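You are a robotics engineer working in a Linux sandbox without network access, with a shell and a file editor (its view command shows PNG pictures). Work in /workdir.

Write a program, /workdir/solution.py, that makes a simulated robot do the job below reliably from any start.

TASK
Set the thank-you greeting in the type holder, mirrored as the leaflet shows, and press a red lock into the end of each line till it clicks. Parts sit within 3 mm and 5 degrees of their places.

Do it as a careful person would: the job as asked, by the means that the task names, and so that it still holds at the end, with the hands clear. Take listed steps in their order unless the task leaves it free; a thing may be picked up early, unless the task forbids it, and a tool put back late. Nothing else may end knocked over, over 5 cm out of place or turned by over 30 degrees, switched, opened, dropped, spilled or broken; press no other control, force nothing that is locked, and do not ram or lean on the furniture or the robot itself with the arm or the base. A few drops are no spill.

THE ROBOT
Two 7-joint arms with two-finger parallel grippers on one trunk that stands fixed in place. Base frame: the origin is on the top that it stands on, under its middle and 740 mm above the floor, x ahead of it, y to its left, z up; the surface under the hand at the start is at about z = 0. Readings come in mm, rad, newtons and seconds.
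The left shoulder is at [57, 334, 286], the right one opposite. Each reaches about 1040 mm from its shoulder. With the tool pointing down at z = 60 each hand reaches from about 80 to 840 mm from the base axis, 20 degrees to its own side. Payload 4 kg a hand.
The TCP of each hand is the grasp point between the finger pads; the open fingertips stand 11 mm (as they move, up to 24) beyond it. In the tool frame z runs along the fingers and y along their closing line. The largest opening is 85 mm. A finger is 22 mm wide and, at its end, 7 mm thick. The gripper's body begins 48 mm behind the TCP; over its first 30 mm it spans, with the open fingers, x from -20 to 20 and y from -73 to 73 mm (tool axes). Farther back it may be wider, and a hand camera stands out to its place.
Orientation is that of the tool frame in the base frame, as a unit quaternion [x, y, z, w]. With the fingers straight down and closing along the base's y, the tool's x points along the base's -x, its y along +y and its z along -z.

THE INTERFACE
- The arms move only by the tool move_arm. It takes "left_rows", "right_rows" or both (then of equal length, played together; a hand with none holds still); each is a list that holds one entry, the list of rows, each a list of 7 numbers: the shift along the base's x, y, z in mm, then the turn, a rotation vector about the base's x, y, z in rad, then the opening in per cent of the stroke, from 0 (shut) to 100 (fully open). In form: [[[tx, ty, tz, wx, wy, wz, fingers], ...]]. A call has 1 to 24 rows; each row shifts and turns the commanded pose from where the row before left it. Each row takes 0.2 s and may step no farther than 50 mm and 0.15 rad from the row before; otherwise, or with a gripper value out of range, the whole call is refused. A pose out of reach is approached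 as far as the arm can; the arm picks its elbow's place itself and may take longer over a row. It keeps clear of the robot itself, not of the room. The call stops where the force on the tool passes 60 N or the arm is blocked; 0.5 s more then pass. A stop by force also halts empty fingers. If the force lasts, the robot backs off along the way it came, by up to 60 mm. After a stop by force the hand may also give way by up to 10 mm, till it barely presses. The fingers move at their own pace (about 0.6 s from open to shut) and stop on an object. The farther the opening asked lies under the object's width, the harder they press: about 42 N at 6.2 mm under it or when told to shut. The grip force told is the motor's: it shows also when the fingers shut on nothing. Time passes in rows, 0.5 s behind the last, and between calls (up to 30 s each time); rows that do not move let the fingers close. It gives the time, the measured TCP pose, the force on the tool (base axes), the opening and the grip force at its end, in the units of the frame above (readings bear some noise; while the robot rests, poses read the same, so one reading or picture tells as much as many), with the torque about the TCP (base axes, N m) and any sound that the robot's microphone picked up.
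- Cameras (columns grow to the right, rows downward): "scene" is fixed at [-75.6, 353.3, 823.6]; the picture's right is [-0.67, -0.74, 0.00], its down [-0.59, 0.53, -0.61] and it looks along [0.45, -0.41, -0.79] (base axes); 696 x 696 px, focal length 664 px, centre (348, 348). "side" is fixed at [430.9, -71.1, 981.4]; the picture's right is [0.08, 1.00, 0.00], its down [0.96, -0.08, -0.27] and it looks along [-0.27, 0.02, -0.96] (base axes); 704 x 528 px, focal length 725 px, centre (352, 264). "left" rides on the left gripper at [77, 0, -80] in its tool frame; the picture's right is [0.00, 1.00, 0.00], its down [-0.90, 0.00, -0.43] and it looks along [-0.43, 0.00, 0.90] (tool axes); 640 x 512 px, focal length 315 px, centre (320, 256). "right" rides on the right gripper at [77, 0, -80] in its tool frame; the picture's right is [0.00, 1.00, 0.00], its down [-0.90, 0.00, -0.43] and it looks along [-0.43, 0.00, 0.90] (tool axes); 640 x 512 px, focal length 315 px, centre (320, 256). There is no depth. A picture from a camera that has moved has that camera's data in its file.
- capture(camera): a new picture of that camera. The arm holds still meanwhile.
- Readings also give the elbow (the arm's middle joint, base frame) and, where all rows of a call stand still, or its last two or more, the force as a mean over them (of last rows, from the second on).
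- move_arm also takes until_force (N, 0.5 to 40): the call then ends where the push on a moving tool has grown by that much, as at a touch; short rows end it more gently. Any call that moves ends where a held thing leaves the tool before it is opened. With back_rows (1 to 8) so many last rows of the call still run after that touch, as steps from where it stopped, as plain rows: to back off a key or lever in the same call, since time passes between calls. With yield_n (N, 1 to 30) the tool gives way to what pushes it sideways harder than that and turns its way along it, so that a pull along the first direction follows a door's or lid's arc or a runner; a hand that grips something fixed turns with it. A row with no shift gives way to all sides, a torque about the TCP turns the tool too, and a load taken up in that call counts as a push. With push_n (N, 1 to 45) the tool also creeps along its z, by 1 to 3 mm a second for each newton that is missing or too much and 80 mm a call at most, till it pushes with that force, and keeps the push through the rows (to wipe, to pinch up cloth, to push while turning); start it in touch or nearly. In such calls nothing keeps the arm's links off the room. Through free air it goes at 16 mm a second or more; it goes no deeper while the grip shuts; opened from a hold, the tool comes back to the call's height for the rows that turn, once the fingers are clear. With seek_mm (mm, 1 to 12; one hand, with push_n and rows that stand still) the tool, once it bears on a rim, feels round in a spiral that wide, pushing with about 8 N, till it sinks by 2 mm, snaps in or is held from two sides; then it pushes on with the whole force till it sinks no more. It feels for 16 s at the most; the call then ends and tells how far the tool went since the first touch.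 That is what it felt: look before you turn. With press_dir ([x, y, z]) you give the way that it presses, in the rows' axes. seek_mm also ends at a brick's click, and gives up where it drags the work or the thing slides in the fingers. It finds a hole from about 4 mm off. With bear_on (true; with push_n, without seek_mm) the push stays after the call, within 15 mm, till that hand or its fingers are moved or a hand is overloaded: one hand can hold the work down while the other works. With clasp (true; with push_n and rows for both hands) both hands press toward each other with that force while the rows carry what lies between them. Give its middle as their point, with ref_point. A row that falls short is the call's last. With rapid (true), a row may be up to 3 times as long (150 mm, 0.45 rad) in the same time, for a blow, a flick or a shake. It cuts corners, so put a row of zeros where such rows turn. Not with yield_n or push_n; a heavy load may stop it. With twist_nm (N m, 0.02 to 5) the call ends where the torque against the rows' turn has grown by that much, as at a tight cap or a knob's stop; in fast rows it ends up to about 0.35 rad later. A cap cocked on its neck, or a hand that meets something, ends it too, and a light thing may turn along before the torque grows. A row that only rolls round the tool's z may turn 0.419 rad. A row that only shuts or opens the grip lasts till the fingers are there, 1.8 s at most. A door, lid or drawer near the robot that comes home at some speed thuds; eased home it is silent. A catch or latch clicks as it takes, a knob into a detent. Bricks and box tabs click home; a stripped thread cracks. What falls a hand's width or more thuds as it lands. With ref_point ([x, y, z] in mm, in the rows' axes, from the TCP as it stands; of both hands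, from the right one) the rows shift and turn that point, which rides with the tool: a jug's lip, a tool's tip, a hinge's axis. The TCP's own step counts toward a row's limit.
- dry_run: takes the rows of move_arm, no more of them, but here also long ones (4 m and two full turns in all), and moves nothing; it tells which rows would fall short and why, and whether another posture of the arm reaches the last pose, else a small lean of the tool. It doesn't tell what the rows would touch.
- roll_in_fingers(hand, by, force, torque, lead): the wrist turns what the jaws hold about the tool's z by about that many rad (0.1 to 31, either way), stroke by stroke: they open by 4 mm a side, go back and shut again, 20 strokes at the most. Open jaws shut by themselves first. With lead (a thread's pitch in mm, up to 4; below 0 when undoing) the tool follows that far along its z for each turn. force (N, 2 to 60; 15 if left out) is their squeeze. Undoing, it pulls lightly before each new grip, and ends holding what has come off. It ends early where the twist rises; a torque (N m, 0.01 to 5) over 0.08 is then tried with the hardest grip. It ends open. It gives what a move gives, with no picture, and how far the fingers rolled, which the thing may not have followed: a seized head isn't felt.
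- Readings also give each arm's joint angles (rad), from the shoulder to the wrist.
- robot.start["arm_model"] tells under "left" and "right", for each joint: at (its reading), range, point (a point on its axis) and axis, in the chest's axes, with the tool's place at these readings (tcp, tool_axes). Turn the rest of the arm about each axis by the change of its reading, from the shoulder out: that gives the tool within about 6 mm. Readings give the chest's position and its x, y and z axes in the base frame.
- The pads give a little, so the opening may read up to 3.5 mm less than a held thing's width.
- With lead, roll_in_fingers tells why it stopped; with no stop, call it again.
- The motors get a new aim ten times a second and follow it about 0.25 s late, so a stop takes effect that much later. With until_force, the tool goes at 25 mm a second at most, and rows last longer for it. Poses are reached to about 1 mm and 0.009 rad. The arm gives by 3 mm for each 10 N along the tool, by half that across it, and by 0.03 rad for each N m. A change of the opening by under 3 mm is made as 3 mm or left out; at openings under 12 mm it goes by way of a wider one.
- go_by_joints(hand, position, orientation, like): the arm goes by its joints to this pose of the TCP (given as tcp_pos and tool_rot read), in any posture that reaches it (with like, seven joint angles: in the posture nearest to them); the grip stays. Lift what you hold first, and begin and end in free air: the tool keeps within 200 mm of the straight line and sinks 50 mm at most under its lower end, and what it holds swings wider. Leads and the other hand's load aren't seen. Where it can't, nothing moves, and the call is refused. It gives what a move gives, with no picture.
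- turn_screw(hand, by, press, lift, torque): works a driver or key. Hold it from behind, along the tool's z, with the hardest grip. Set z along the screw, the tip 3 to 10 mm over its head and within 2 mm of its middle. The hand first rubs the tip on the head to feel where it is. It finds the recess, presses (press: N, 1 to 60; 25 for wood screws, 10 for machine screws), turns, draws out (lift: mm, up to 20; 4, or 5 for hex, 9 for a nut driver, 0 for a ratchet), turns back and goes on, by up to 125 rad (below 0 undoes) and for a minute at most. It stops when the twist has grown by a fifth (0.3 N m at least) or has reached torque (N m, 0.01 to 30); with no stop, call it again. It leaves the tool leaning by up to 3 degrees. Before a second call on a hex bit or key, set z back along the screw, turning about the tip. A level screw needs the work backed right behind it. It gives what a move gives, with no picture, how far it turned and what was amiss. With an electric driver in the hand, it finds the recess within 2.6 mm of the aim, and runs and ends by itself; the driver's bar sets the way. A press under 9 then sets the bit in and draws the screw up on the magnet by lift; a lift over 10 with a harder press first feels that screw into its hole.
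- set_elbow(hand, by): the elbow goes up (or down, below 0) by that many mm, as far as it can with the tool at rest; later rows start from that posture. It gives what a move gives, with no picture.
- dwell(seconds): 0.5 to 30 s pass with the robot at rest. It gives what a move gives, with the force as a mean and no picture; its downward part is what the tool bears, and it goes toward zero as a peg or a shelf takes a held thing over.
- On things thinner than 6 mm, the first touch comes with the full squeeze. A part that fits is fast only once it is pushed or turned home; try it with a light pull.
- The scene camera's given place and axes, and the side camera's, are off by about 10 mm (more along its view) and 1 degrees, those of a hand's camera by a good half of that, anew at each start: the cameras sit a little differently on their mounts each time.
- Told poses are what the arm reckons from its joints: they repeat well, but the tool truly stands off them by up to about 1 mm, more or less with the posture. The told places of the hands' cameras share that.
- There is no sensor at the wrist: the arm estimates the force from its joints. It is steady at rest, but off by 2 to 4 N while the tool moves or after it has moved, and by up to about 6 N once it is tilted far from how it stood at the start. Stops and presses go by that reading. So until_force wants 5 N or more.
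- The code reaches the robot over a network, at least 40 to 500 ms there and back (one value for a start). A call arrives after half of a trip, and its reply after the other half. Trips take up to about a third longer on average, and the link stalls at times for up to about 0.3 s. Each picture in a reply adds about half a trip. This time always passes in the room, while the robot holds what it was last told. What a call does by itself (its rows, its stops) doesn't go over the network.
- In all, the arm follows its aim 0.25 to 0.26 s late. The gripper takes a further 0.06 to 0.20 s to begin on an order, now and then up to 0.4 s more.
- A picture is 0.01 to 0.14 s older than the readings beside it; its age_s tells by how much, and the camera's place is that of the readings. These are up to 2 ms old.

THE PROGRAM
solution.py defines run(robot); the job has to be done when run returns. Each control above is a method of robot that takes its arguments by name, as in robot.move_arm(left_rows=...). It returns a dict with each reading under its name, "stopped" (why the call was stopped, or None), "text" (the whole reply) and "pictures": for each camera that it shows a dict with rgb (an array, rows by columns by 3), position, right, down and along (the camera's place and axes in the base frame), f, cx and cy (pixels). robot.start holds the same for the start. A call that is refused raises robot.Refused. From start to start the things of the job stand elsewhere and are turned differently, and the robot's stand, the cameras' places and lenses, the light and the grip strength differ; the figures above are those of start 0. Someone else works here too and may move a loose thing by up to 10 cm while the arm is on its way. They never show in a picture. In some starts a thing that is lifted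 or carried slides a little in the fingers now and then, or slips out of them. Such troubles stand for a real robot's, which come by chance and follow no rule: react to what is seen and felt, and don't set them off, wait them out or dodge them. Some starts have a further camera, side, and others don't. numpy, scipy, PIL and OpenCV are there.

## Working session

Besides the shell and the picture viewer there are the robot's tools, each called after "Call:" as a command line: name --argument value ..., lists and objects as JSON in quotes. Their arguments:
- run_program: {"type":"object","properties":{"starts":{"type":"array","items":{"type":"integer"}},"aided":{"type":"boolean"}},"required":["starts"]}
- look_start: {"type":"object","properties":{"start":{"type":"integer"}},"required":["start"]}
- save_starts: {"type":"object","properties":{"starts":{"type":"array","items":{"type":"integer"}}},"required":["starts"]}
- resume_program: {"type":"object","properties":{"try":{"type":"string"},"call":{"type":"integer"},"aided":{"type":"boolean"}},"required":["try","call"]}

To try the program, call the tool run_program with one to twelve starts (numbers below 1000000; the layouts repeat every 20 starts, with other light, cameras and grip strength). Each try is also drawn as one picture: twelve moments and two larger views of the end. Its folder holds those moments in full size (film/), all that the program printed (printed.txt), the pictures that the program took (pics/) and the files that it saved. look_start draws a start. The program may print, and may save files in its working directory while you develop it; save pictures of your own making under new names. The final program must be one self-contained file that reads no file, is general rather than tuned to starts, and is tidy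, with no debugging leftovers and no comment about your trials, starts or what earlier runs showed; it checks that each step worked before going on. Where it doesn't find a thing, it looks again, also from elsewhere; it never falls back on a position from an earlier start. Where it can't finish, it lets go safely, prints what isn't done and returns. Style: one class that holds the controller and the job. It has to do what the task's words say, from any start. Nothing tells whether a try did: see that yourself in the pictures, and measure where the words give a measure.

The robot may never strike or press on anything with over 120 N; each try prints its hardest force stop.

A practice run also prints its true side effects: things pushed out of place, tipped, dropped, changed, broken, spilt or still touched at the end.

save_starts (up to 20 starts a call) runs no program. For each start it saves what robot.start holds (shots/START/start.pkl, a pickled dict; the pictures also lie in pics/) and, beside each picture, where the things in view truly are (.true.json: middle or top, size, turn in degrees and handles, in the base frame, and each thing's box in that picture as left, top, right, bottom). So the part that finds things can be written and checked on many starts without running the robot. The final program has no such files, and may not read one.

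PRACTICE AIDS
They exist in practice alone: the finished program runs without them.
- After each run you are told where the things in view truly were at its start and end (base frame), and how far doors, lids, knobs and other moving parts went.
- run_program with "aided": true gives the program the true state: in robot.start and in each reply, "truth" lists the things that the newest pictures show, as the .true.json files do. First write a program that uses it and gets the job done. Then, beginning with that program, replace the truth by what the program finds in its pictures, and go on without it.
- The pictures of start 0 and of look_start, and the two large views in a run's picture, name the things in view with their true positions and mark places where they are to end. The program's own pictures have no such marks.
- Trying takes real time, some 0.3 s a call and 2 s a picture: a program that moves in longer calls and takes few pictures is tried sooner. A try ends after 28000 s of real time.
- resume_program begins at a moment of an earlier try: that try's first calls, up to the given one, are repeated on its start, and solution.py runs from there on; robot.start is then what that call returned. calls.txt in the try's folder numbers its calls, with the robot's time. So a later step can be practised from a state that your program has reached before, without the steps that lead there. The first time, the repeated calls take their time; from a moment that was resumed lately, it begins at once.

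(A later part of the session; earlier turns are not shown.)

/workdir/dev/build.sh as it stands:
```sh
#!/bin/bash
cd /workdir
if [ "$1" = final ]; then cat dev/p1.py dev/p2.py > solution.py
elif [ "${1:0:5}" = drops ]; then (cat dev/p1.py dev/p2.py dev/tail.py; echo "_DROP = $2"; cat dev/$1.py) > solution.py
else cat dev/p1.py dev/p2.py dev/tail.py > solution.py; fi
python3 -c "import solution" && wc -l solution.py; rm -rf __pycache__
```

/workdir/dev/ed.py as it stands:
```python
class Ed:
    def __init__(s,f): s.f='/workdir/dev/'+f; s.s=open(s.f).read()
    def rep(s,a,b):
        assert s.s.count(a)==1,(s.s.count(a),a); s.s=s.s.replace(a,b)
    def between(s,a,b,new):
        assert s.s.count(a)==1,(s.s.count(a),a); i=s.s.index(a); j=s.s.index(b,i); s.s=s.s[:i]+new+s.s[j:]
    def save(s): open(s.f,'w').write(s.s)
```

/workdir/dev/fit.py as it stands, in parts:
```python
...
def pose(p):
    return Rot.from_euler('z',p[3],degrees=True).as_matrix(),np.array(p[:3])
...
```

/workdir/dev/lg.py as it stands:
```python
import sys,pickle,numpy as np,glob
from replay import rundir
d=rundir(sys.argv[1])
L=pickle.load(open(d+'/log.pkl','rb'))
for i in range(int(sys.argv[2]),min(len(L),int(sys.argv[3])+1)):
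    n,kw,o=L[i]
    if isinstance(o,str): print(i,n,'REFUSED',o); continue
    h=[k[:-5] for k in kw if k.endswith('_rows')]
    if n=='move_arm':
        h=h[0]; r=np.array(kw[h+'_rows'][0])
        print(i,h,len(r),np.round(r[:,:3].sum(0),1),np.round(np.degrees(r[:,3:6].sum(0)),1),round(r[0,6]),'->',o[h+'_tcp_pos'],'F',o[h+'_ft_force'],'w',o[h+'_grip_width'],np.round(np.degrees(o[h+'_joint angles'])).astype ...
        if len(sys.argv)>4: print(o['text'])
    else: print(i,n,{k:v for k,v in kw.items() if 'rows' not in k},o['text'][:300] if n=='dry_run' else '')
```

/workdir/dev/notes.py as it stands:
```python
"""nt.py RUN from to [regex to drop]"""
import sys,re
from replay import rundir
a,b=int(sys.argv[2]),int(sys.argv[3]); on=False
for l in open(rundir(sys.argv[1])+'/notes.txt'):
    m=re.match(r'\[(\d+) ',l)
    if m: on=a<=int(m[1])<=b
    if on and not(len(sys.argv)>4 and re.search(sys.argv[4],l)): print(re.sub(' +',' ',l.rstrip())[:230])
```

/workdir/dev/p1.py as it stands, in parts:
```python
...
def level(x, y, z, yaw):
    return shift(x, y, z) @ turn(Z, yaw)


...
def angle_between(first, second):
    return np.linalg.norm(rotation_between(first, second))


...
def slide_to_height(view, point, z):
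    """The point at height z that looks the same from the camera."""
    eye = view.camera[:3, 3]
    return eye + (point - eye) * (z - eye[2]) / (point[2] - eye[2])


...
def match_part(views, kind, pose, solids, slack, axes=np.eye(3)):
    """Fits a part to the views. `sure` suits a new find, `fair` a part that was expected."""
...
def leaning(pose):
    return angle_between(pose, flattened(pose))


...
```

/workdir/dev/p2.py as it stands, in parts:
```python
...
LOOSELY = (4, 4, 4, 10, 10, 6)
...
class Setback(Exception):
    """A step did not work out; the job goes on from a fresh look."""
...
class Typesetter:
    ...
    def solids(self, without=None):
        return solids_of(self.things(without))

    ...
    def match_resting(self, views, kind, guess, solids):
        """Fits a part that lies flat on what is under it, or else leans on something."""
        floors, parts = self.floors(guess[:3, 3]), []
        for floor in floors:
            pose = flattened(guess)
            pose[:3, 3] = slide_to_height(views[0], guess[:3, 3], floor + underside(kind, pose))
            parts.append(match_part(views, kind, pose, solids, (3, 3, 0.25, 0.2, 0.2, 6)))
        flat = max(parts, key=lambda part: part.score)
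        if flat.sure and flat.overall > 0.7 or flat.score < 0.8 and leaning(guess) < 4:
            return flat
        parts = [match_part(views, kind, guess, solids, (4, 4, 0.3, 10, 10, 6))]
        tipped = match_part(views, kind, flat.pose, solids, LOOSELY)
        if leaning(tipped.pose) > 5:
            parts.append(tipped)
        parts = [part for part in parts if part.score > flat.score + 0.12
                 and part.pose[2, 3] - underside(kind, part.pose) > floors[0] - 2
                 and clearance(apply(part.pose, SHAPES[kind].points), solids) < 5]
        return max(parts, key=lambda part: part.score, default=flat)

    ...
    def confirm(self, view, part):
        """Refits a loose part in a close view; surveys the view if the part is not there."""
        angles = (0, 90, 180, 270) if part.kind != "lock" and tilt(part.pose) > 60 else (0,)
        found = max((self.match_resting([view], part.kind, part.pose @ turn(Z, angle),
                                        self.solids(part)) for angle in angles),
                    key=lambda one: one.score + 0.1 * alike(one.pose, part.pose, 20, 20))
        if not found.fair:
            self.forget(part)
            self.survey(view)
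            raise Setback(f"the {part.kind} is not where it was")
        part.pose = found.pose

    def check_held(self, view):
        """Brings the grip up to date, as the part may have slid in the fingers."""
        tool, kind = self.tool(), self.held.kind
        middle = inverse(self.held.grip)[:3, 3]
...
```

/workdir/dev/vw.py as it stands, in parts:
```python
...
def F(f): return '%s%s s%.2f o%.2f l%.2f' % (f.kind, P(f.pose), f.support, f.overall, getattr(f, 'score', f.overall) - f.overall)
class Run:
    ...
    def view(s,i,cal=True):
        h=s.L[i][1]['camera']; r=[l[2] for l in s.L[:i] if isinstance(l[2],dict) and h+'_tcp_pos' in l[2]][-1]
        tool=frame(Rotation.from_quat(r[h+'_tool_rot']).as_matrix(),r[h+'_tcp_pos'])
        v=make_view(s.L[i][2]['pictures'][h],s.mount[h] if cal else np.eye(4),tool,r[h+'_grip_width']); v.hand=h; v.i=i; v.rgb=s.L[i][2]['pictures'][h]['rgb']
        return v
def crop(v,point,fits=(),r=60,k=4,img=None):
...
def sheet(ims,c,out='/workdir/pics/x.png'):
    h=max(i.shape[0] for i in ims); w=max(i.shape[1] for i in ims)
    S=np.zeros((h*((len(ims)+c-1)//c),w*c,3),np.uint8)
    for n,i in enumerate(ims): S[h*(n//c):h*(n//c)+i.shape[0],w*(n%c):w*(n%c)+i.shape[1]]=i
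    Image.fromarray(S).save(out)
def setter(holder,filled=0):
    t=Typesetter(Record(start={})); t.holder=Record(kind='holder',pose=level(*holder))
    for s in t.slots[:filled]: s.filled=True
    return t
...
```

View /workdir/runs/019_start22/film.png

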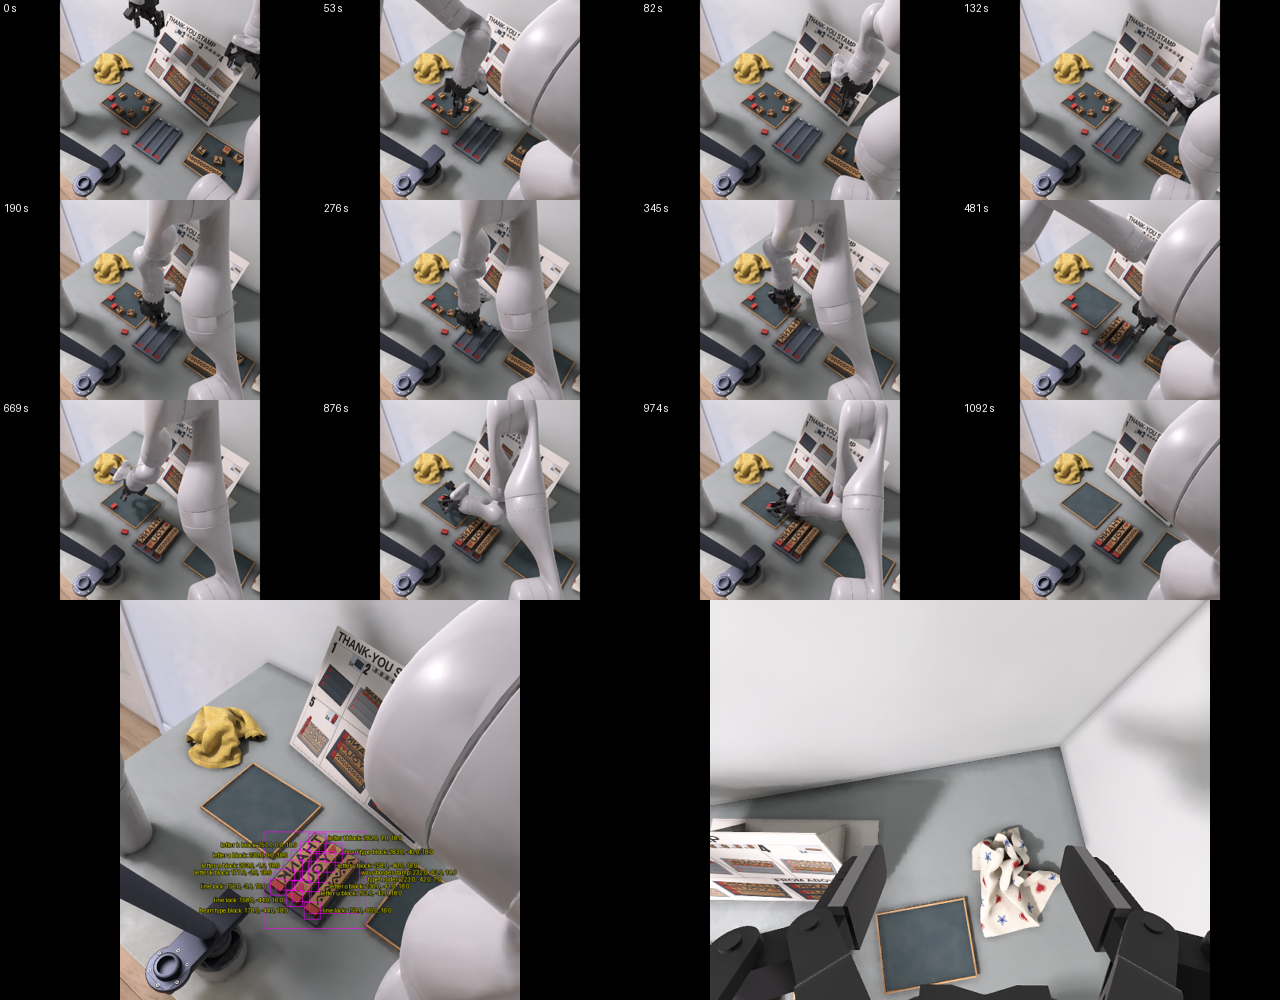

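```bash
cd /workdir; python3 dev/notes.py 19.22 335 380 | cut -c1-260; python3 dev/lg.py 19.22 356 369 | cut -c1-330
```

```text
[336 675s] held 1 lock(279.9 185.3 72.5 y105.1 t0.5) s0.76 o0.88 l0.83 change [-0.82, 0.02, 0.86, 0.05, -0.36, -0.18]
[338 679s] lower -0.0 xy [-0.2 0.5] touch
[339 680s] fingers 32.0 31.5 [-1.1, -1.6, 0.6]
[340 682s] PLAN lock right lock (279.8 185.6 16.0 y-75.2 t0.0) -> slot gripcost 0 cost 19 [0, 50, -38] [0, 21, -107]
[340 682s] fingers 32.0 31.5 [0.8, -2.7, -0.2]
[347 693s] confirm lock (279.8 185.6 16.0 y-75.2 t0.0)
[347 693s] -> lock(279.9 185.9 16.0 y-74.6 t0.1) s0.67 o0.71 l1.00 H
[349 696s] lower -0.0 xy [0.3 0.1]
[350 697s] fingers 0 26.0 [0.2, -0.2, 0.8]
[353 703s] held 1 lock(156.5 -3.7 52.9 y1.8 t1.0) s0.65 o0.76 l1.00 change [-0.98, -0.2, 0.45, 0.01, 1.2, -0.03]
[353 703s] holder True holder(222.4 -42.2 0.3 y2.0 t0.2) s0.77 o0.77 l0.00
[355 706s] lower 0.2 xy [0.1 0.3]
[356 707s] lower 0.5 xy [-0.1 0.7] touch
[357 709s] fingers 30.0 29.7 [-0.2, 0.7, 1.7]
[359 710s] holder True holder(222.7 -41.8 0.3 y2.3 t0.2) s0.58 o0.67 l0.00
[359 710s] confirm lock (156.3 -2.9 16.7 y2.1 t0.4)
[359 710s] -> lock(153.5 -3.7 23.3 y1.7 t0.1) s0.74 o0.71 l1.00 lock(157.1 -3.3 16.3 y2.6 t0.0) s0.45 o0.64 l1.00 H [-67.53, 40.94, 23.1, -0.12, 0.11, -0.54]
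[359 710s] PLAN lock right lock (153.5 -3.7 23.3 y1.7 t0.1) -> slot gripcost 0 cost 1 [0, 23, -107] [0, 21, -107]
[360 712s] fingers 32.0 32.9 [-0.1, 0.6, -0.7]
[362 713s] confirm lock (153.5 -3.7 23.3 y1.7 t0.1)
[362 713s] -> lock(153.4 -3.8 23.3 y1.3 t0.1) s0.73 o0.72 l1.00 lock(156.9 -3.7 16.3 y2.5 t0.0) s0.51 o0.68 l1.00 H [-67.68, 40.77, 23.08, -0.12, 0.12, -1.0]
[364 716s] lower -0.0 xy [-0.7 0.8]
[365 718s] STOP stopped in row 1 (right hand): the force on the tool passed its limit at 60 N (the readings are from after the stop); the commanded pose is now the measured one
[365 718s] fingers 0 0.0 [-0.5, -1.0, 3.9]
[366 719s] fingers 32.0 32.0 [-0.1, 0.9, -0.2]
[368 720s] last lock(153.4 -3.8 23.3 y1.3 t0.1) s0.73 o0.72 l1.00 lock(156.9 -3.7 16.3 y2.5 t0.0) s0.51 o0.68 l1.00
[368 720s] survey right
[368 720s] PRINT Trying again: the fingers missed the lock.
[369 723s] fingers 85.0 85.1 [0.6, -0.7, -1.7]
[371 726s] holder True holder(222.6 -42.1 -0.0 y1.9 t0.2) s0.61 o0.67 l0.00
[371 726s] fingers 85.0 85.1 [-0.5, 0.1, -0.7]
[374 741s] holder True holder(222.7 -42.1 0.0 y2.0 t0.2) s0.64 o0.68 l0.00
[374 741s] last border(231.8 -82.7 16.5 y1.7 t0.2) s0.90 o0.89 l0.95 U(203.0 -42.6 16.3 y2.3 t0.0) s0.81 o0.81 l0.98
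[374 741s] survey right
[374 741s] search lock
[374 741s] fingers 85.0 85.1 [0.6, -0.6, 1.1]
[376 747s] survey right
[376 747s] fingers 85.0 85.1 [1.8, -0.4, 0.3]
[378 763s] survey right
[378 763s] fingers 85.0 85.1 [-0.6, 0.5, -1.7]
[380 766s] survey right
[380 766s] fingers 85.0 85.1 [-2.1, 2.5, -0.2]
356 right 4 [ -0.1  -0.2 -15.7] [-0.3 -0.1 -0.1] 0 -> [149.3, -3.0, 44.1] F [-0.2, -0.3, 3.5] w 26.0 [75, 31, -1, 127, 6, 21, 101] [121.9, -119.9, 644.9] stopped in row 4 (right hand): the force on the tool changed by as muc
357 right 1 [0. 0. 0.] [0. 0. 0.] 35 -> [149.9, -4.2, 44.4] F [-0.2, 0.7, 1.7] w 29.7 [75, 31, -1, 127, 6, 21, 101] [122.0, -121.0, 645.0] 
358 right 2 [ 0.  -0.1 37.6] [0. 0. 0.] 35 -> [149.7, -3.5, 82.0] F [-0.1, 0.6, -0.8] w 29.7 [74, 26, -3, 125, 5, 29, 101] [116.1, -157.0, 665.1] 
359 capture {'camera': 'right'} 
360 right 1 [0. 0. 0.] [0. 0. 0.] 38 -> [149.8, -3.5, 81.5] F [-0.1, 0.6, -0.7] w 32.9 [74, 26, -3, 125, 5, 29, 101] [116.1, -155.9, 665.0] 
361 go_by_joints {'hand': 'right', 'position': [147.47909484709675, -3.8783047132528985, 85.95906413484738], 'orientation': [-0.015190479055478014, 0.9998844881215815, 0.0001794573343679356, 0.0004770272249024804], 'like': [1.3094765058053683, 0.43845047721300856, -0.0, 2.1735911074482126, 0.0016246364302082395, 0.52894590527388
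362 capture {'camera': 'right'} 
363 right 1 [ -0.6  -0.2 -10.8] [ 0.  -0.  -0.3] 38 -> [147.1, -4.3, 75.3] F [-0.8, 0.0, -0.7] w 32.9 [72, 27, -4, 125, 4, 28, 103] [125.0, -151.0, 661.2] 
364 right 6 [  0.2   0.3 -26.4] [ 0.1 -0.  -0.3] 38 -> [146.6, -3.2, 48.9] F [-1.2, -1.6, 2.1] w 32.9 [72, 31, -3, 126, 5, 23, 102] [131.1, -126.0, 647.0] 
365 right 1 [0. 0. 0.] [0. 0. 0.] 0 -> [147.0, -5.4, 59.3] F [-0.5, -1.0, 3.9] w 0.0 [72, 29, -3, 126, 5, 25, 101] [127.0, -137.1, 654.0] stopped in row 1 (right hand): the force on the tool passed its limit 
366 right 1 [0. 0. 0.] [0. 0. 0.] 38 -> [146.9, -5.7, 58.5] F [-0.1, 0.9, -0.2] w 32.0 [72, 29, -4, 126, 5, 25, 101] [127.0, -137.1, 652.9] 
367 right 2 [ 0.4  1.7 27.4] [-0.1  0.3  0.1] 38 -> [146.9, -4.1, 87.3] F [0.2, -1.1, -3.0] w 32.0 [71, 25, -5, 125, 5, 30, 102] [122.0, -163.1, 667.1] 
368 capture {'camera': 'right'} 
369 right 1 [0. 0. 0.] [0. 0. 0.] 100 -> [146.7, -4.5, 86.6] F [0.6, -0.7, -1.7] w 85.1 [71, 25, -5, 125, 4, 30, 102] [123.0, -164.0, 667.0] 
```

```bash
cd /workdir; python3 dev/notes.py 19.22 520 545 | cut -c1-260; cat dev/vw.py
```

```text
[523 987s] confirm lock (260.4 145.3 16.0 y-74.9 t0.0)
[523 987s] -> lock(259.5 144.9 16.0 y-74.8 t0.1) s0.69 o0.75 l1.00 H
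[525 991s] lower -0.3 xy [-0.4 -0.1]
[526 992s] fingers 0 26.0 [-0.5, -0.2, 1.6]
[529 998s] held 1 lock(160.6 -85.8 52.4 y2.1 t1.3) s0.67 o0.79 l1.00 change [-1.49, 0.11, 0.61, -0.02, 1.34, 0.07]
[529 998s] holder True holder(223.0 -41.8 0.0 y2.2 t0.1) s0.82 o0.81 l0.00
[531 1001s] lower 0.5 xy [0.1 0.7]
[535 1005s] lower 0.6 xy [-0.3 0.1] touch
[536 1006s] fingers 30.0 29.7 [0.2, 0.4, 1.3]
[538 1007s] holder True holder(223.2 -41.7 -0.5 y2.1 t0.1) s0.72 o0.77 l0.00
[538 1007s] confirm lock (159.7 -85.0 16.6 y2.0 t0.4)
[538 1007s] last lock(157.5 -85.0 19.5 y3.2 t2.1) s0.82 o0.85 l0.95 lock(159.5 -84.9 16.7 y3.2 t1.2) s0.52 o0.74 l1.00
[538 1007s] survey right
[538 1007s] PRINT Trying again: the lock is not where it was.
[540 1012s] fingers 85.0 85.1 [-1.0, -0.5, -0.7]
[542 1014s] holder True holder(223.0 -42.3 0.0 y1.9 t0.1) s0.59 o0.65 l0.00
[542 1014s] last border(232.1 -82.9 16.5 y1.6 t0.2) s0.89 o0.89 l0.95 U(203.4 -42.7 16.3 y2.5 t0.0) s0.80 o0.81 l0.98
[542 1014s] survey right
 lock(158.6 -85.5 16.1 y2.0 t0.0) s0.75 o0.75 l0.91
[542 1014s] inspect ['T', 'H', 'A', 'N', 'K', 'heart', 'Y', 'O', 'U', 'heart', 'border', 'lock', 'lock'] min 9
[542 1014s] examine lock [159. -85. 16.]
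[542 1014s] fingers 85.0 85.1 [-2.8, -0.1, -0.7]
[545 1020s] fingers 85.0 85.1 [1.5, 1.1, -1.5]
import sys,re,glob,time; sys.path.insert(0,'/workdir/dev')
from replay import *
from PIL import Image
np.set_printoptions(suppress=True,precision=2,linewidth=200)
G={'__name__':'sol'}
exec(compile(''.join(open('/workdir/dev/'+f).read() for f in('p1.py','p2.py')),'/workdir/solution.py','exec'),G)
globals().update({k:v for k,v in G.items() if not k.startswith('__') and k not in('run',)})
def P(T): return '(%.1f %.1f %.1f y%.1f t%.1f)' % (*T[:3, 3], bearing(T[:, 0] if abs(T[2,0])<.7 else -T[:,2]), tilt(T))
def F(f): return '%s%s s%.2f o%.2f l%.2f' % (f.kind, P(f.pose), f.support, f.overall, getattr(f, 'score', f.overall) - f.overall)
class Run:
    def __init__(s,n):
        s.L=load(n); s.dir=rundir(n); s.notes=open(s.dir+'/notes.txt').read()
        s.mount={h:twist(np.array(eval(m))) for h,m in re.findall(r'calibrated (\w+) (\[.*?\])',s.notes)}
        s.caps=[i for i,l in enumerate(s.L) if l[0]=='capture']
    def view(s,i,cal=True):
        h=s.L[i][1]['camera']; r=[l[2] for l in s.L[:i] if isinstance(l[2],dict) and h+'_tcp_pos' in l[2]][-1]
        tool=frame(Rotation.from_quat(r[h+'_tool_rot']).as_matrix(),r[h+'_tcp_pos'])
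        v=make_view(s.L[i][2]['pictures'][h],s.mount[h] if cal else np.eye(4),tool,r[h+'_grip_width']); v.hand=h; v.i=i; v.rgb=s.L[i][2]['pictures'][h]['rgb']
        return v
def crop(v,point,fits=(),r=60,k=4,img=None):
    c=np.round(project(v,np.array(point,float))).astype(int)
    im=v.rgb if img is None else img
    if im.ndim==2: im=np.dstack([im.astype(np.uint8)*(255 if im.dtype==bool else 1)]*3)
    M=np.array([[k,0,-k*(c[0]-r)+(k-1)/2],[0,k,-k*(c[1]-r)+(k-1)/2]],float)
    im=cv2.warpAffine(np.ascontiguousarray(im),M,(2*r*k,2*r*k),flags=cv2.INTER_CUBIC)
    for f in fits:
        for m in f.matches:
            if m.view is v:
                for p,o,w in zip(project(v,apply(f.pose,m.points)),m.offset,m.weight):
                    cv2.circle(im,tuple(np.round(M@np.r_[p,1]).astype(int).tolist()),1,(0,255,0) if abs(o)<.8 and w>.2 else (0,120,255),-1)
    im=np.ascontiguousarray(im[::-1,::-1]); cv2.putText(im,str(getattr(v,'i','')),(3,14),0,.5,(255,255,0),1)
    return im
def sheet(ims,c,out='/workdir/pics/x.png'):
    h=max(i.shape[0] for i in ims); w=max(i.shape[1] for i in ims)
    S=np.zeros((h*((len(ims)+c-1)//c),w*c,3),np.uint8)
    for n,i in enumerate(ims): S[h*(n//c):h*(n//c)+i.shape[0],w*(n%c):w*(n%c)+i.shape[1]]=i
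    Image.fromarray(S).save(out)
def setter(holder,filled=0):
    t=Typesetter(Record(start={})); t.holder=Record(kind='holder',pose=level(*holder))
    for s in t.slots[:filled]: s.filled=True
    return t
if __name__=='__main__':
    R=Run(sys.argv[1]); ims=[]
    for i in sys.argv[3:]:
        i=max(c for c in R.caps if c<=int(i)); im=np.ascontiguousarray(list(R.L[i][2]['pictures'].values())[0]['rgb'][::-1,::-1]); cv2.putText(im,str(i),(3,20),0,.7,(255,255,0),2); ims.append(im)
    sheet(ims,int(sys.argv[2]))
```

```bash
cd /workdir; cat > /tmp/a.py <<'EOF'
import sys; sys.path.insert(0,'/workdir/dev')
from vw import *
R=Run('19.22'); ims=[]
for i,g,n,hold in ((359,(156.3,-2.9,16.7,2.1),11,(222.7,-41.8,0.3,2.3)),(538,(159.7,-85,16.6,2.0),13,(223.2,-41.7,-0.5,2.1))):
    t=setter(hold,n); v=R.view(i); S=t.solids()
    ims.append(crop(v,g[:3],[],r=50,k=4))
    for z in (16,18,20,23):
        p=level(*slide_to_height(v,np.array(g[:3]),z),g[3])
        f=match_part([v],'lock',p,S,(3,3,.25,.2,.2,6)); print(i,z,F(f))
        if z in(16,20): ims.append(crop(v,g[:3],[f],r=50,k=4))
    f=match_part([v],'lock',level(*g),S,(3,3,4,10,10,6)); print(i,'free',F(f))
sheet(ims,3)
EOF
python3 /tmp/a.py; grep -h -A1 "confirm lock" runs/019_start2*/notes.txt | grep "H \[" | cut -c1-200
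```

```text
359 16 lock(157.2 -3.1 16.0 y3.2 t0.0) s0.48 o0.60 l1.00
359 18 lock(156.0 -3.5 18.0 y3.0 t0.0) s0.60 o0.63 l1.00
359 20 lock(155.0 -3.6 20.0 y1.8 t0.0) s0.62 o0.62 l1.00
359 23 lock(153.5 -3.7 23.0 y1.5 t0.0) s0.74 o0.67 l1.00
359 free lock(154.5 -3.0 21.1 y3.1 t5.2) s0.72 o0.74 l1.00
538 16 lock(159.9 -85.1 16.1 y2.6 t0.0) s0.45 o0.70 l1.00
538 18 lock(158.7 -85.1 18.0 y2.5 t0.0) s0.68 o0.80 l1.00
538 20 lock(157.4 -85.2 20.0 y2.2 t0.0) s0.85 o0.81 l0.99
538 23 lock(156.2 -85.4 22.9 y-0.1 t0.1) s0.40 o0.53 l1.00
538 free lock(157.5 -85.0 19.5 y3.1 t2.0) s0.82 o0.85 l0.95
[296 491s]       -> lock(291.8 3.1 16.5 y-80.4 t0.1) s0.86 o0.87 l1.00 lock(291.7 6.4 23.4 y-81.6 t0.1) s0.50 o0.68 l1.00 H [-64.28, 41.17, 15.94, -0.16, -0.01, 1.26]
[321 518s]       -> lock(251.6 -2.5 16.2 y-81.7 t0.0) s0.81 o0.86 l1.00 lock(251.4 1.2 23.0 y-83.0 t0.1) s0.50 o0.60 l1.00 H [-64.5, 0.2, 16.13, -0.16, 0.03, 0.15]
[366 583s]       -> lock(210.6 -8.2 16.1 y-82.2 t0.0) s0.76 o0.86 l1.00 lock(209.7 -4.5 22.9 y-81.5 t0.0) s0.48 o0.52 l1.00 H [-64.58, -41.16, 16.21, -0.14, 0.02, -0.29]
[383 700s]       -> lock(302.3 -40.2 16.2 y-177.7 t0.0) s0.78 o0.83 l0.94 lock(298.9 -40.2 23.1 y-177.5 t0.0) s0.54 o0.68 l0.93 H [-65.46, 40.77, 15.99, -0.02, -0.04, 0.21]
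[454 814s]       -> lock(301.4 0.8 15.7 y-177.9 t0.0) s0.69 o0.79 l0.92 lock(298.0 1.2 22.7 y-178.3 t0.0) s0.60 o0.69 l0.93 H [-65.81, -0.01, 16.01, -0.05, -0.03, 0.02]
[537 926s]       -> lock(299.6 41.8 15.8 y-176.9 t0.0) s0.73 o0.82 l0.94 lock(296.0 42.2 22.7 y-177.8 t0.0) s0.56 o0.59 l0.92 H [-65.4, -40.85, 16.09, -0.11, -0.03, 0.92]
[359 710s]       -> lock(153.5 -3.7 23.3 y1.7 t0.1) s0.74 o0.71 l1.00 lock(157.1 -3.3 16.3 y2.6 t0.0) s0.45 o0.64 l1.00 H [-67.53, 40.94, 23.1, -0.12, 0.11, -0.54]
[362 713s]       -> lock(153.4 -3.8 23.3 y1.3 t0.1) s0.73 o0.72 l1.00 lock(156.9 -3.7 16.3 y2.5 t0.0) s0.51 o0.68 l1.00 H [-67.68, 40.77, 23.08, -0.12, 0.12, -1.0]
[395 802s]       -> lock(157.4 -4.2 19.0 y2.4 t17.6) s0.63 o0.72 l0.90 lock(155.2 -3.9 15.6 y-6.6 t2.2) s0.33 o0.61 l0.90 H [-63.93, 40.18, 19.01, -17.5, -2.85, -0.03]
[408 818s]       -> lock(155.9 -3.1 15.8 y2.2 t0.0) s0.59 o0.73 l0.92 lock(159.9 -2.8 22.8 y2.7 t0.0) s0.67 o0.67 l0.79 H [-65.51, 41.24, 16.07, -0.08, 0.07, 0.28]
[472 915s]       -> lock(160.5 -44.0 20.2 y1.0 t4.3) s0.91 o0.90 l0.93 lock(157.8 -44.3 16.0 y2.2 t1.2) s0.53 o0.72 l0.92 H [-65.55, -0.04, 16.11, -0.06, 0.06, -0.14]
[354 594s]       -> lock(212.7 -164.0 16.2 y172.5 t0.0) s0.81 o0.83 l1.00 lock(216.6 -163.9 23.1 y172.4 t0.1) s0.49 o0.57 l1.00 H [-64.65, 41.24, 16.21, 0.21, -0.04, -0.04]
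[383 630s]       -> lock(217.9 -123.3 16.0 y172.6 t0.0) s0.77 o0.82 l1.00 lock(221.9 -123.2 22.9 y173.2 t0.0) s0.56 o0.63 l1.00 H [-64.55, 0.16, 16.07, 0.21, -0.04, 0.1]
[455 725s]       -> lock(221.2 -81.9 20.1 y172.1 t4.0) s0.92 o0.90 l0.94 lock(223.4 -82.0 16.7 y172.9 t1.8) s0.61 o0.76 l0.93 H [-65.43, -40.9, 15.88, 0.17, -0.04, 0.01]
[316 640s]       -> lock(102.9 -55.8 15.8 y8.9 t0.0) s0.64 o0.77 l0.95 lock(106.3 -54.5 22.7 y9.8 t0.0) s0.66 o0.70 l0.94 H [-65.35, 40.86, 16.05, -0.12, 0.07, -0.1]
[343 680s]       -> lock(111.3 -95.6 18.9 y8.3 t1.5) s0.91 o0.90 l0.81 lock(109.5 -96.2 16.7 y9.9 t1.5) s0.72 o0.83 l0.81 H [-65.68, -0.04, 16.1, -0.06, 0.05, 0.02]
[427 830s]       -> lock(116.1 -136.3 18.4 y9.6 t1.3) s0.88 o0.89 l1.00 lock(117.0 -136.2 17.0 y9.2 t1.1) s0.79 o0.87 l1.00 H [-65.35, -41.98, 18.14, 0.36, -0.95, 0.26]
[355 763s]       -> lock(315.5 -127.5 16.9 y168.6 t0.0) s0.82 o0.80 l1.00 lock(319.0 -127.6 23.9 y169.0 t0.0) s0.58 o0.73 l1.00 H [-64.3, 41.04, 15.95, -0.08, -0.03, 0.23]
[408 854s]       -> lock(324.9 -85.9 16.1 y169.1 t0.0) s0.70 o0.78 l0.94 lock(321.6 -85.2 23.0 y168.4 t0.0) s0.61 o0.67 l0.94 H [-65.64, -0.33, 16.0, -0.14, -0.04, 0.74]
[472 960s]       -> lock(333.0 -45.9 16.5 y168.5 t0.0) s0.64 o0.76 l0.93 lock(329.3 -45.0 23.3 y169.3 t0.0) s0.58 o0.63 l0.86 H [-65.54, -40.82, 16.22, -0.28, -0.03, 0.16]
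```

View /workdir/pics/x.png

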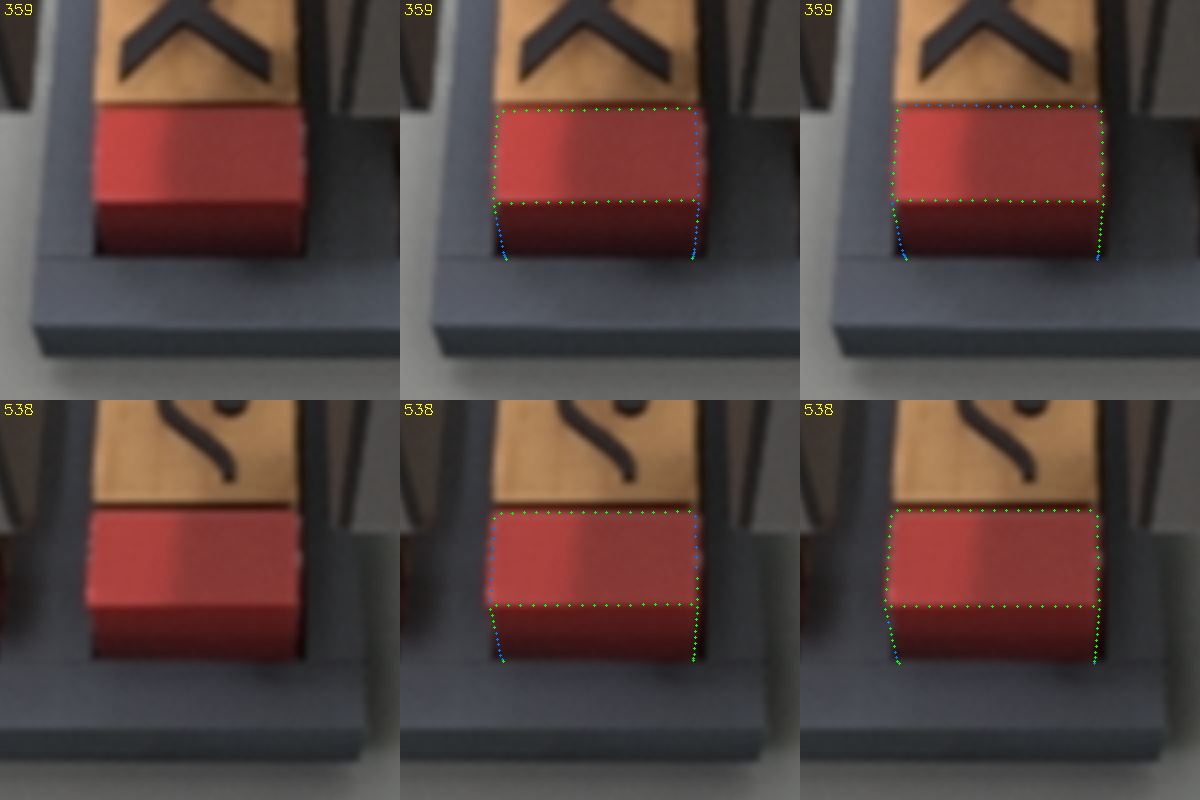

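```bash
cd /workdir; python3 dev/notes.py 19.21 150 175 "fingers|last" | cut -c1-230; echo ....; python3 dev/notes.py 19.21 255 335 "fingers|last" | cut -c1-230; grep -c . runs/019_start2*/notes.txt; grep -h "STOP\|REFUSED\|SHORT\|POSTURE" runs/019_start2[01345]/notes.txt | cut -c1-200
```

```text
[151 286s] lower -0.2 xy [0.5 0.4] touch
[155 289s] holder True holder(236.2 -1.6 -0.0 y-178.0 t0.1) s0.84 o0.87 l0.00
[155 289s] confirm K (280.9 -41.1 16.4 y-177.8 t0.3)
[155 289s] -> K(281.6 -41.2 16.2 y-177.6 t0.0) s0.70 o0.78 l0.84 K(284.9 -40.5 23.3 y-177.7 t0.1) s0.43 o0.49 l0.61 H [-43.99, 41.16, 16.32, 0.01, 0.07, 0.43]
[155 289s] PLAN heart right heart (287.1 147.8 16.3 y-88.8 t0.0) -> slot gripcost 0 cost 19 [0, 45, -27] [0, 23, 68]
[158 295s] confirm heart (287.1 147.8 16.3 y-88.8 t0.0)
[158 295s] survey right
 O(291.0 222.0 16.4 y22.7 t0.0) s0.92 o0.91 l0.98
 heart(287.5 177.8 16.3 y-89.3 t0.1) s0.90 o0.89 l0.98
 U(187.6 187.7 16.3 y-112.2 t0.1) s0.90 o0.87 l0.93
 lock(191.0 237.9 12.9 y145.8 t89.9) s0.77 o0.79 l0.99
 lock(141.6 94.6 7.0 y40.9 t89.9) s0.72 o0.75 l0.94
[158 295s] PRINT Trying again: the heart is not where it was.
[162 305s] holder True holder(235.9 -1.6 -0.2 y-178.1 t0.1) s0.86 o0.86 l0.00
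[162 305s] survey right
 Y(241.8 -118.3 16.3 y-5.5 t0.0) s0.66 o0.76 l0.94
 lock(141.2 94.2 7.0 y40.9 t90.0) s0.85 o0.83 l1.00
[162 305s] inspect ['T', 'H', 'A', 'N', 'K'] min 9
[162 305s] PLAN heart right heart (287.5 177.8 16.3 y-89.3 t0.1) -> slot gripcost 0 cost 20 [0, 49, -25] [0, 23, 68]
[165 315s] confirm heart (287.5 177.8 16.3 y-89.3 t0.1)
[165 315s] -> heart(287.4 177.8 16.3 y-89.2 t0.0) s0.88 o0.88 l0.93 H
[167 318s] lower -0.7 xy [-0.6 -0.7]
[171 325s] held 1 heart(177.7 -3.3 53.6 y-177.9 t0.4) s0.74 o0.82 l0.55 change [-0.08, -0.27, -0.44, -0.06, 0.47, 0.09]
[171 325s] holder True holder(235.8 -1.3 -0.2 y-178.1 t0.0) s0.72 o0.83 l0.00
[173 328s] lower -0.1 xy [-0.2 -0.2]
[174 329s] lower 0.2 xy [-0.3 -0.1] touch
....
[260 452s] confirm border (185.6 -202.6 16.4 y-91.5 t0.1)
[260 452s] -> border(185.6 -202.3 16.4 y-91.5 t0.0) s0.92 o0.93 l0.83 H
[262 455s] lower 0.3 xy [ 0.4 -0.2]
[265 460s] STOP stopped (left hand): the held thing left the tool; the commanded pose is now the measured one
[269 467s] holder True holder(235.7 -1.7 -0.0 y-178.0 t0.0) s0.76 o0.79 l0.00
[269 467s] survey left
 border(218.6 -134.6 16.4 y-114.5 t0.2) s0.75 o0.75 l0.93
[269 467s] inspect ['T', 'H', 'A', 'N', 'K', 'heart', 'Y', 'O', 'U', 'heart'] min 9
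[269 467s] PLAN border left border (218.6 -134.6 16.4 y-114.5 t0.2) -> slot gripcost 0 cost 16 [0, 41, 43] [0, 21, 118]
[272 477s] confirm border (218.6 -134.6 16.4 y-114.5 t0.2)
[272 477s] survey left
[272 477s] PRINT Trying again: the border is not where it was.
[276 487s] holder True holder(235.8 -1.8 -0.1 y-178.0 t0.0) s0.72 o0.77 l0.00
[276 487s] survey left
 border(218.7 -134.7 16.4 y-114.6 t0.2) s0.75 o0.75 l0.93
[276 487s] inspect ['T', 'H', 'A', 'N', 'K', 'heart', 'Y', 'O', 'U', 'heart'] min 9
[276 487s] PLAN border left border (218.7 -134.7 16.4 y-114.6 t0.2) -> slot gripcost 0 cost 16 [0, 40, -137] [0, 21, -62]
[279 506s] confirm border (218.7 -134.7 16.4 y-114.6 t0.2)
[279 506s] -> border(218.5 -133.4 16.5 y-114.0 t0.1) s0.72 o0.72 l0.84 H
[281 508s] lower -0.1 xy [ 0.2 -0.2]
[285 515s] held 1 border(230.9 39.3 55.7 y-178.1 t1.9) s0.85 o0.86 l0.58 change [1.01, 0.04, -2.59, 0.21, 1.86, 0.02]
[285 515s] holder True holder(235.9 -1.3 0.2 y-177.9 t0.0) s0.78 o0.82 l0.00
[287 517s] lower -0.4 xy [ 0.2 -0.2]
[291 521s] lower -0.1 xy [-0.2 0. ] touch
[295 525s] holder True holder(235.8 -1.1 0.3 y-177.9 t0.1) s0.77 o0.82 l0.00
[295 525s] confirm border (226.5 39.5 16.8 y-177.5 t0.3)
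[295 525s] -> border(226.3 39.6 16.5 y-177.7 t0.3) s0.92 o0.91 l0.76 border(226.4 39.7 16.6 y-177.7 t0.1) s0.92 o0.91 l0.76 H [7.95, -41.12, 16.29, -0.0, -0.13, 0.29]
[295 525s] search lock
[299 530s] survey left
 lock(141.1 94.2 7.0 y40.6 t90.0) s0.77 o0.81 l1.00
[303 538s] survey left
 lock(291.1 328.9 7.0 y-96.3 t91.1) s0.92 o0.90 l1.00
[303 538s] examine lock [191. 238. 13.]
[317 574s] => lock(191.3 237.7 12.9 y145.1 t90.0) s0.88 o0.85 l1.00 | lock(191.3 237.7 12.8 y145.0 t89.5) s0.88 o0.86 l1.00 up[1, 0, 0] lean1 lock(192.3 237.1 12.7 y-35.2 t101.8) s0.76 o0.72 l1.00 up[-1, 0, 0] lean12
[317 574s] examine lock [141. 94. 7.]
[323 594s] => lock(141.4 94.5 6.8 y41.2 t90.0) s0.84 o0.84 l1.00 | lock(141.4 94.4 6.7 y41.2 t89.6) s0.85 o0.86 l1.00 up[1, 0, 0] lean1 lock(140.7 93.7 6.6 y-139.4 t100.9) s0.75 o0.76 l1.00 up[1, 0, 0] lean11
[323 594s] examine lock [291. 329. 7.]
runs/019_start20/notes.txt:269
runs/019_start21/notes.txt:377
runs/019_start22/notes.txt:447
runs/019_start23/notes.txt:292
runs/019_start24/notes.txt:293
runs/019_start25/notes.txt:340
[74 178s] POSTURE left [-36.   2.  -1. 110.  -0.  55.   4.] [-22.   2. -16. 109.   1.  55.   4.]
[265 460s] STOP stopped (left hand): the held thing left the tool; the commanded pose is now the measured one
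[423 750s] STOP stopped (right hand): the held thing left the tool; the commanded pose is now the measured one
[95 228s] STOP stopped (left hand): the held thing left the tool; the commanded pose is now the measured one
```

```bash
cd /workdir; python3 dev/notes.py 19.21 271 273 | cut -c1-230; cat > /tmp/a.py <<'EOF'
import sys; sys.path.insert(0,'/workdir/dev')
from vw import *
R=Run('19.21'); ims=[]
t=setter((235.7,-1.7,0,-178),10); v=R.view(272); S=t.solids()
g=(218.6,-134.6,16.4,-114.5)
for sl in ((3,3,.25,.2,.2,6),(4,4,.3,10,10,6),LOOSELY):
    f=match_part([v],'border',level(*g),S,sl); print(F(f), f.fair)
ims.append(crop(v,g[:3],[f],r=220,k=2))
sheet(ims,1)
EOF
python3 /tmp/a.py
```

```text
[272 477s] confirm border (218.6 -134.6 16.4 y-114.5 t0.2)
[272 477s] last border(219.2 -131.6 19.3 y-113.9 t2.5) s0.94 o0.92 l0.86 border(219.4 -131.6 16.6 y-113.8 t0.1) s0.42 o0.54 l0.70
[272 477s] survey left
[272 477s] PRINT Trying again: the border is not where it was.
border(219.3 -131.6 16.7 y-113.8 t0.1) s0.43 o0.55 l0.71 False
border(219.2 -132.1 16.9 y-114.0 t0.7) s0.41 o0.52 l0.66 False
border(218.8 -132.5 19.2 y-113.9 t1.1) s0.54 o0.64 l0.77 True
```

View /workdir/pics/x.png

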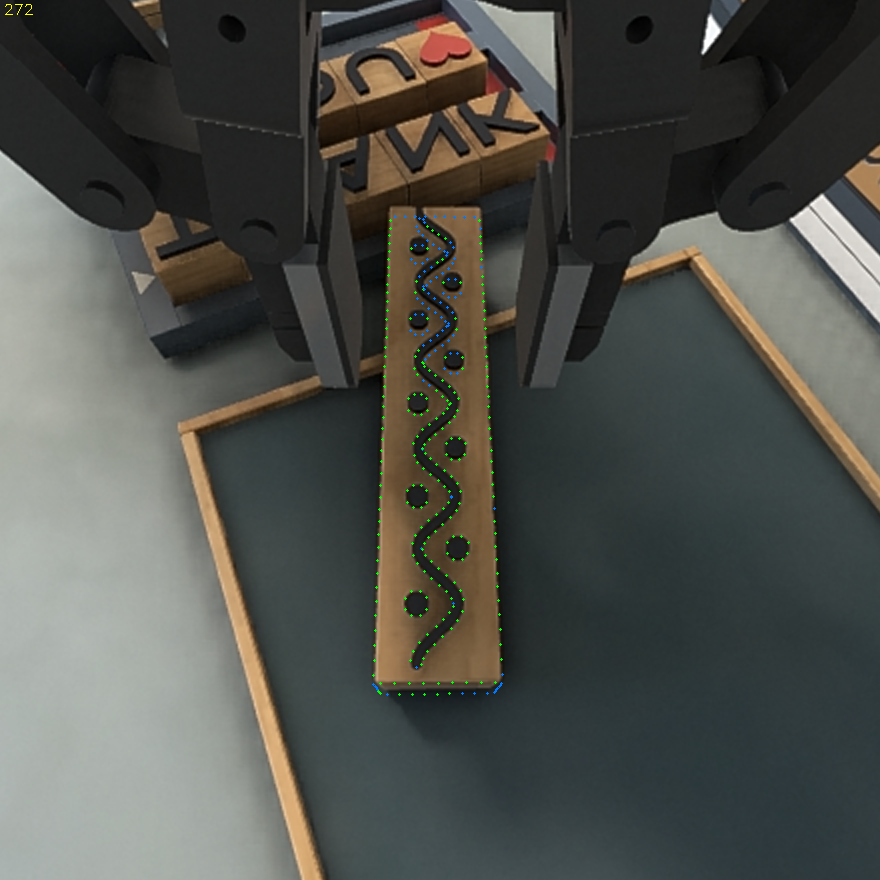

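```bash
cd /workdir/dev; cat > /tmp/e2.py <<'EOF'
import sys; sys.path.insert(0,'/workdir/dev')
from ed import Ed
e=Ed('p2.py')
e.rep('''        if leaning(tipped.pose) > 5:
''','''        if leaning(tipped.pose) > (1 if kind == "border" else 5):
''')
e.rep('''            raise Setback(f"the {part.kind} is not where it was")
        part.pose = found.pose
''','''            raise Setback(f"the {part.kind} is not where it was")
        if part.kind == "lock" and angle_between(found.pose, part.pose) < 10:
            # One view of a plain face tells its height less well than it is known already.
            found.pose[:3, 3] = slide_to_height(view, found.pose[:3, 3], part.pose[2, 3])
        part.pose = found.pose
''')
e.save()
EOF
python3 /tmp/e2.py; cd ..; dev/build.sh
```

```text
1864 solution.py
```

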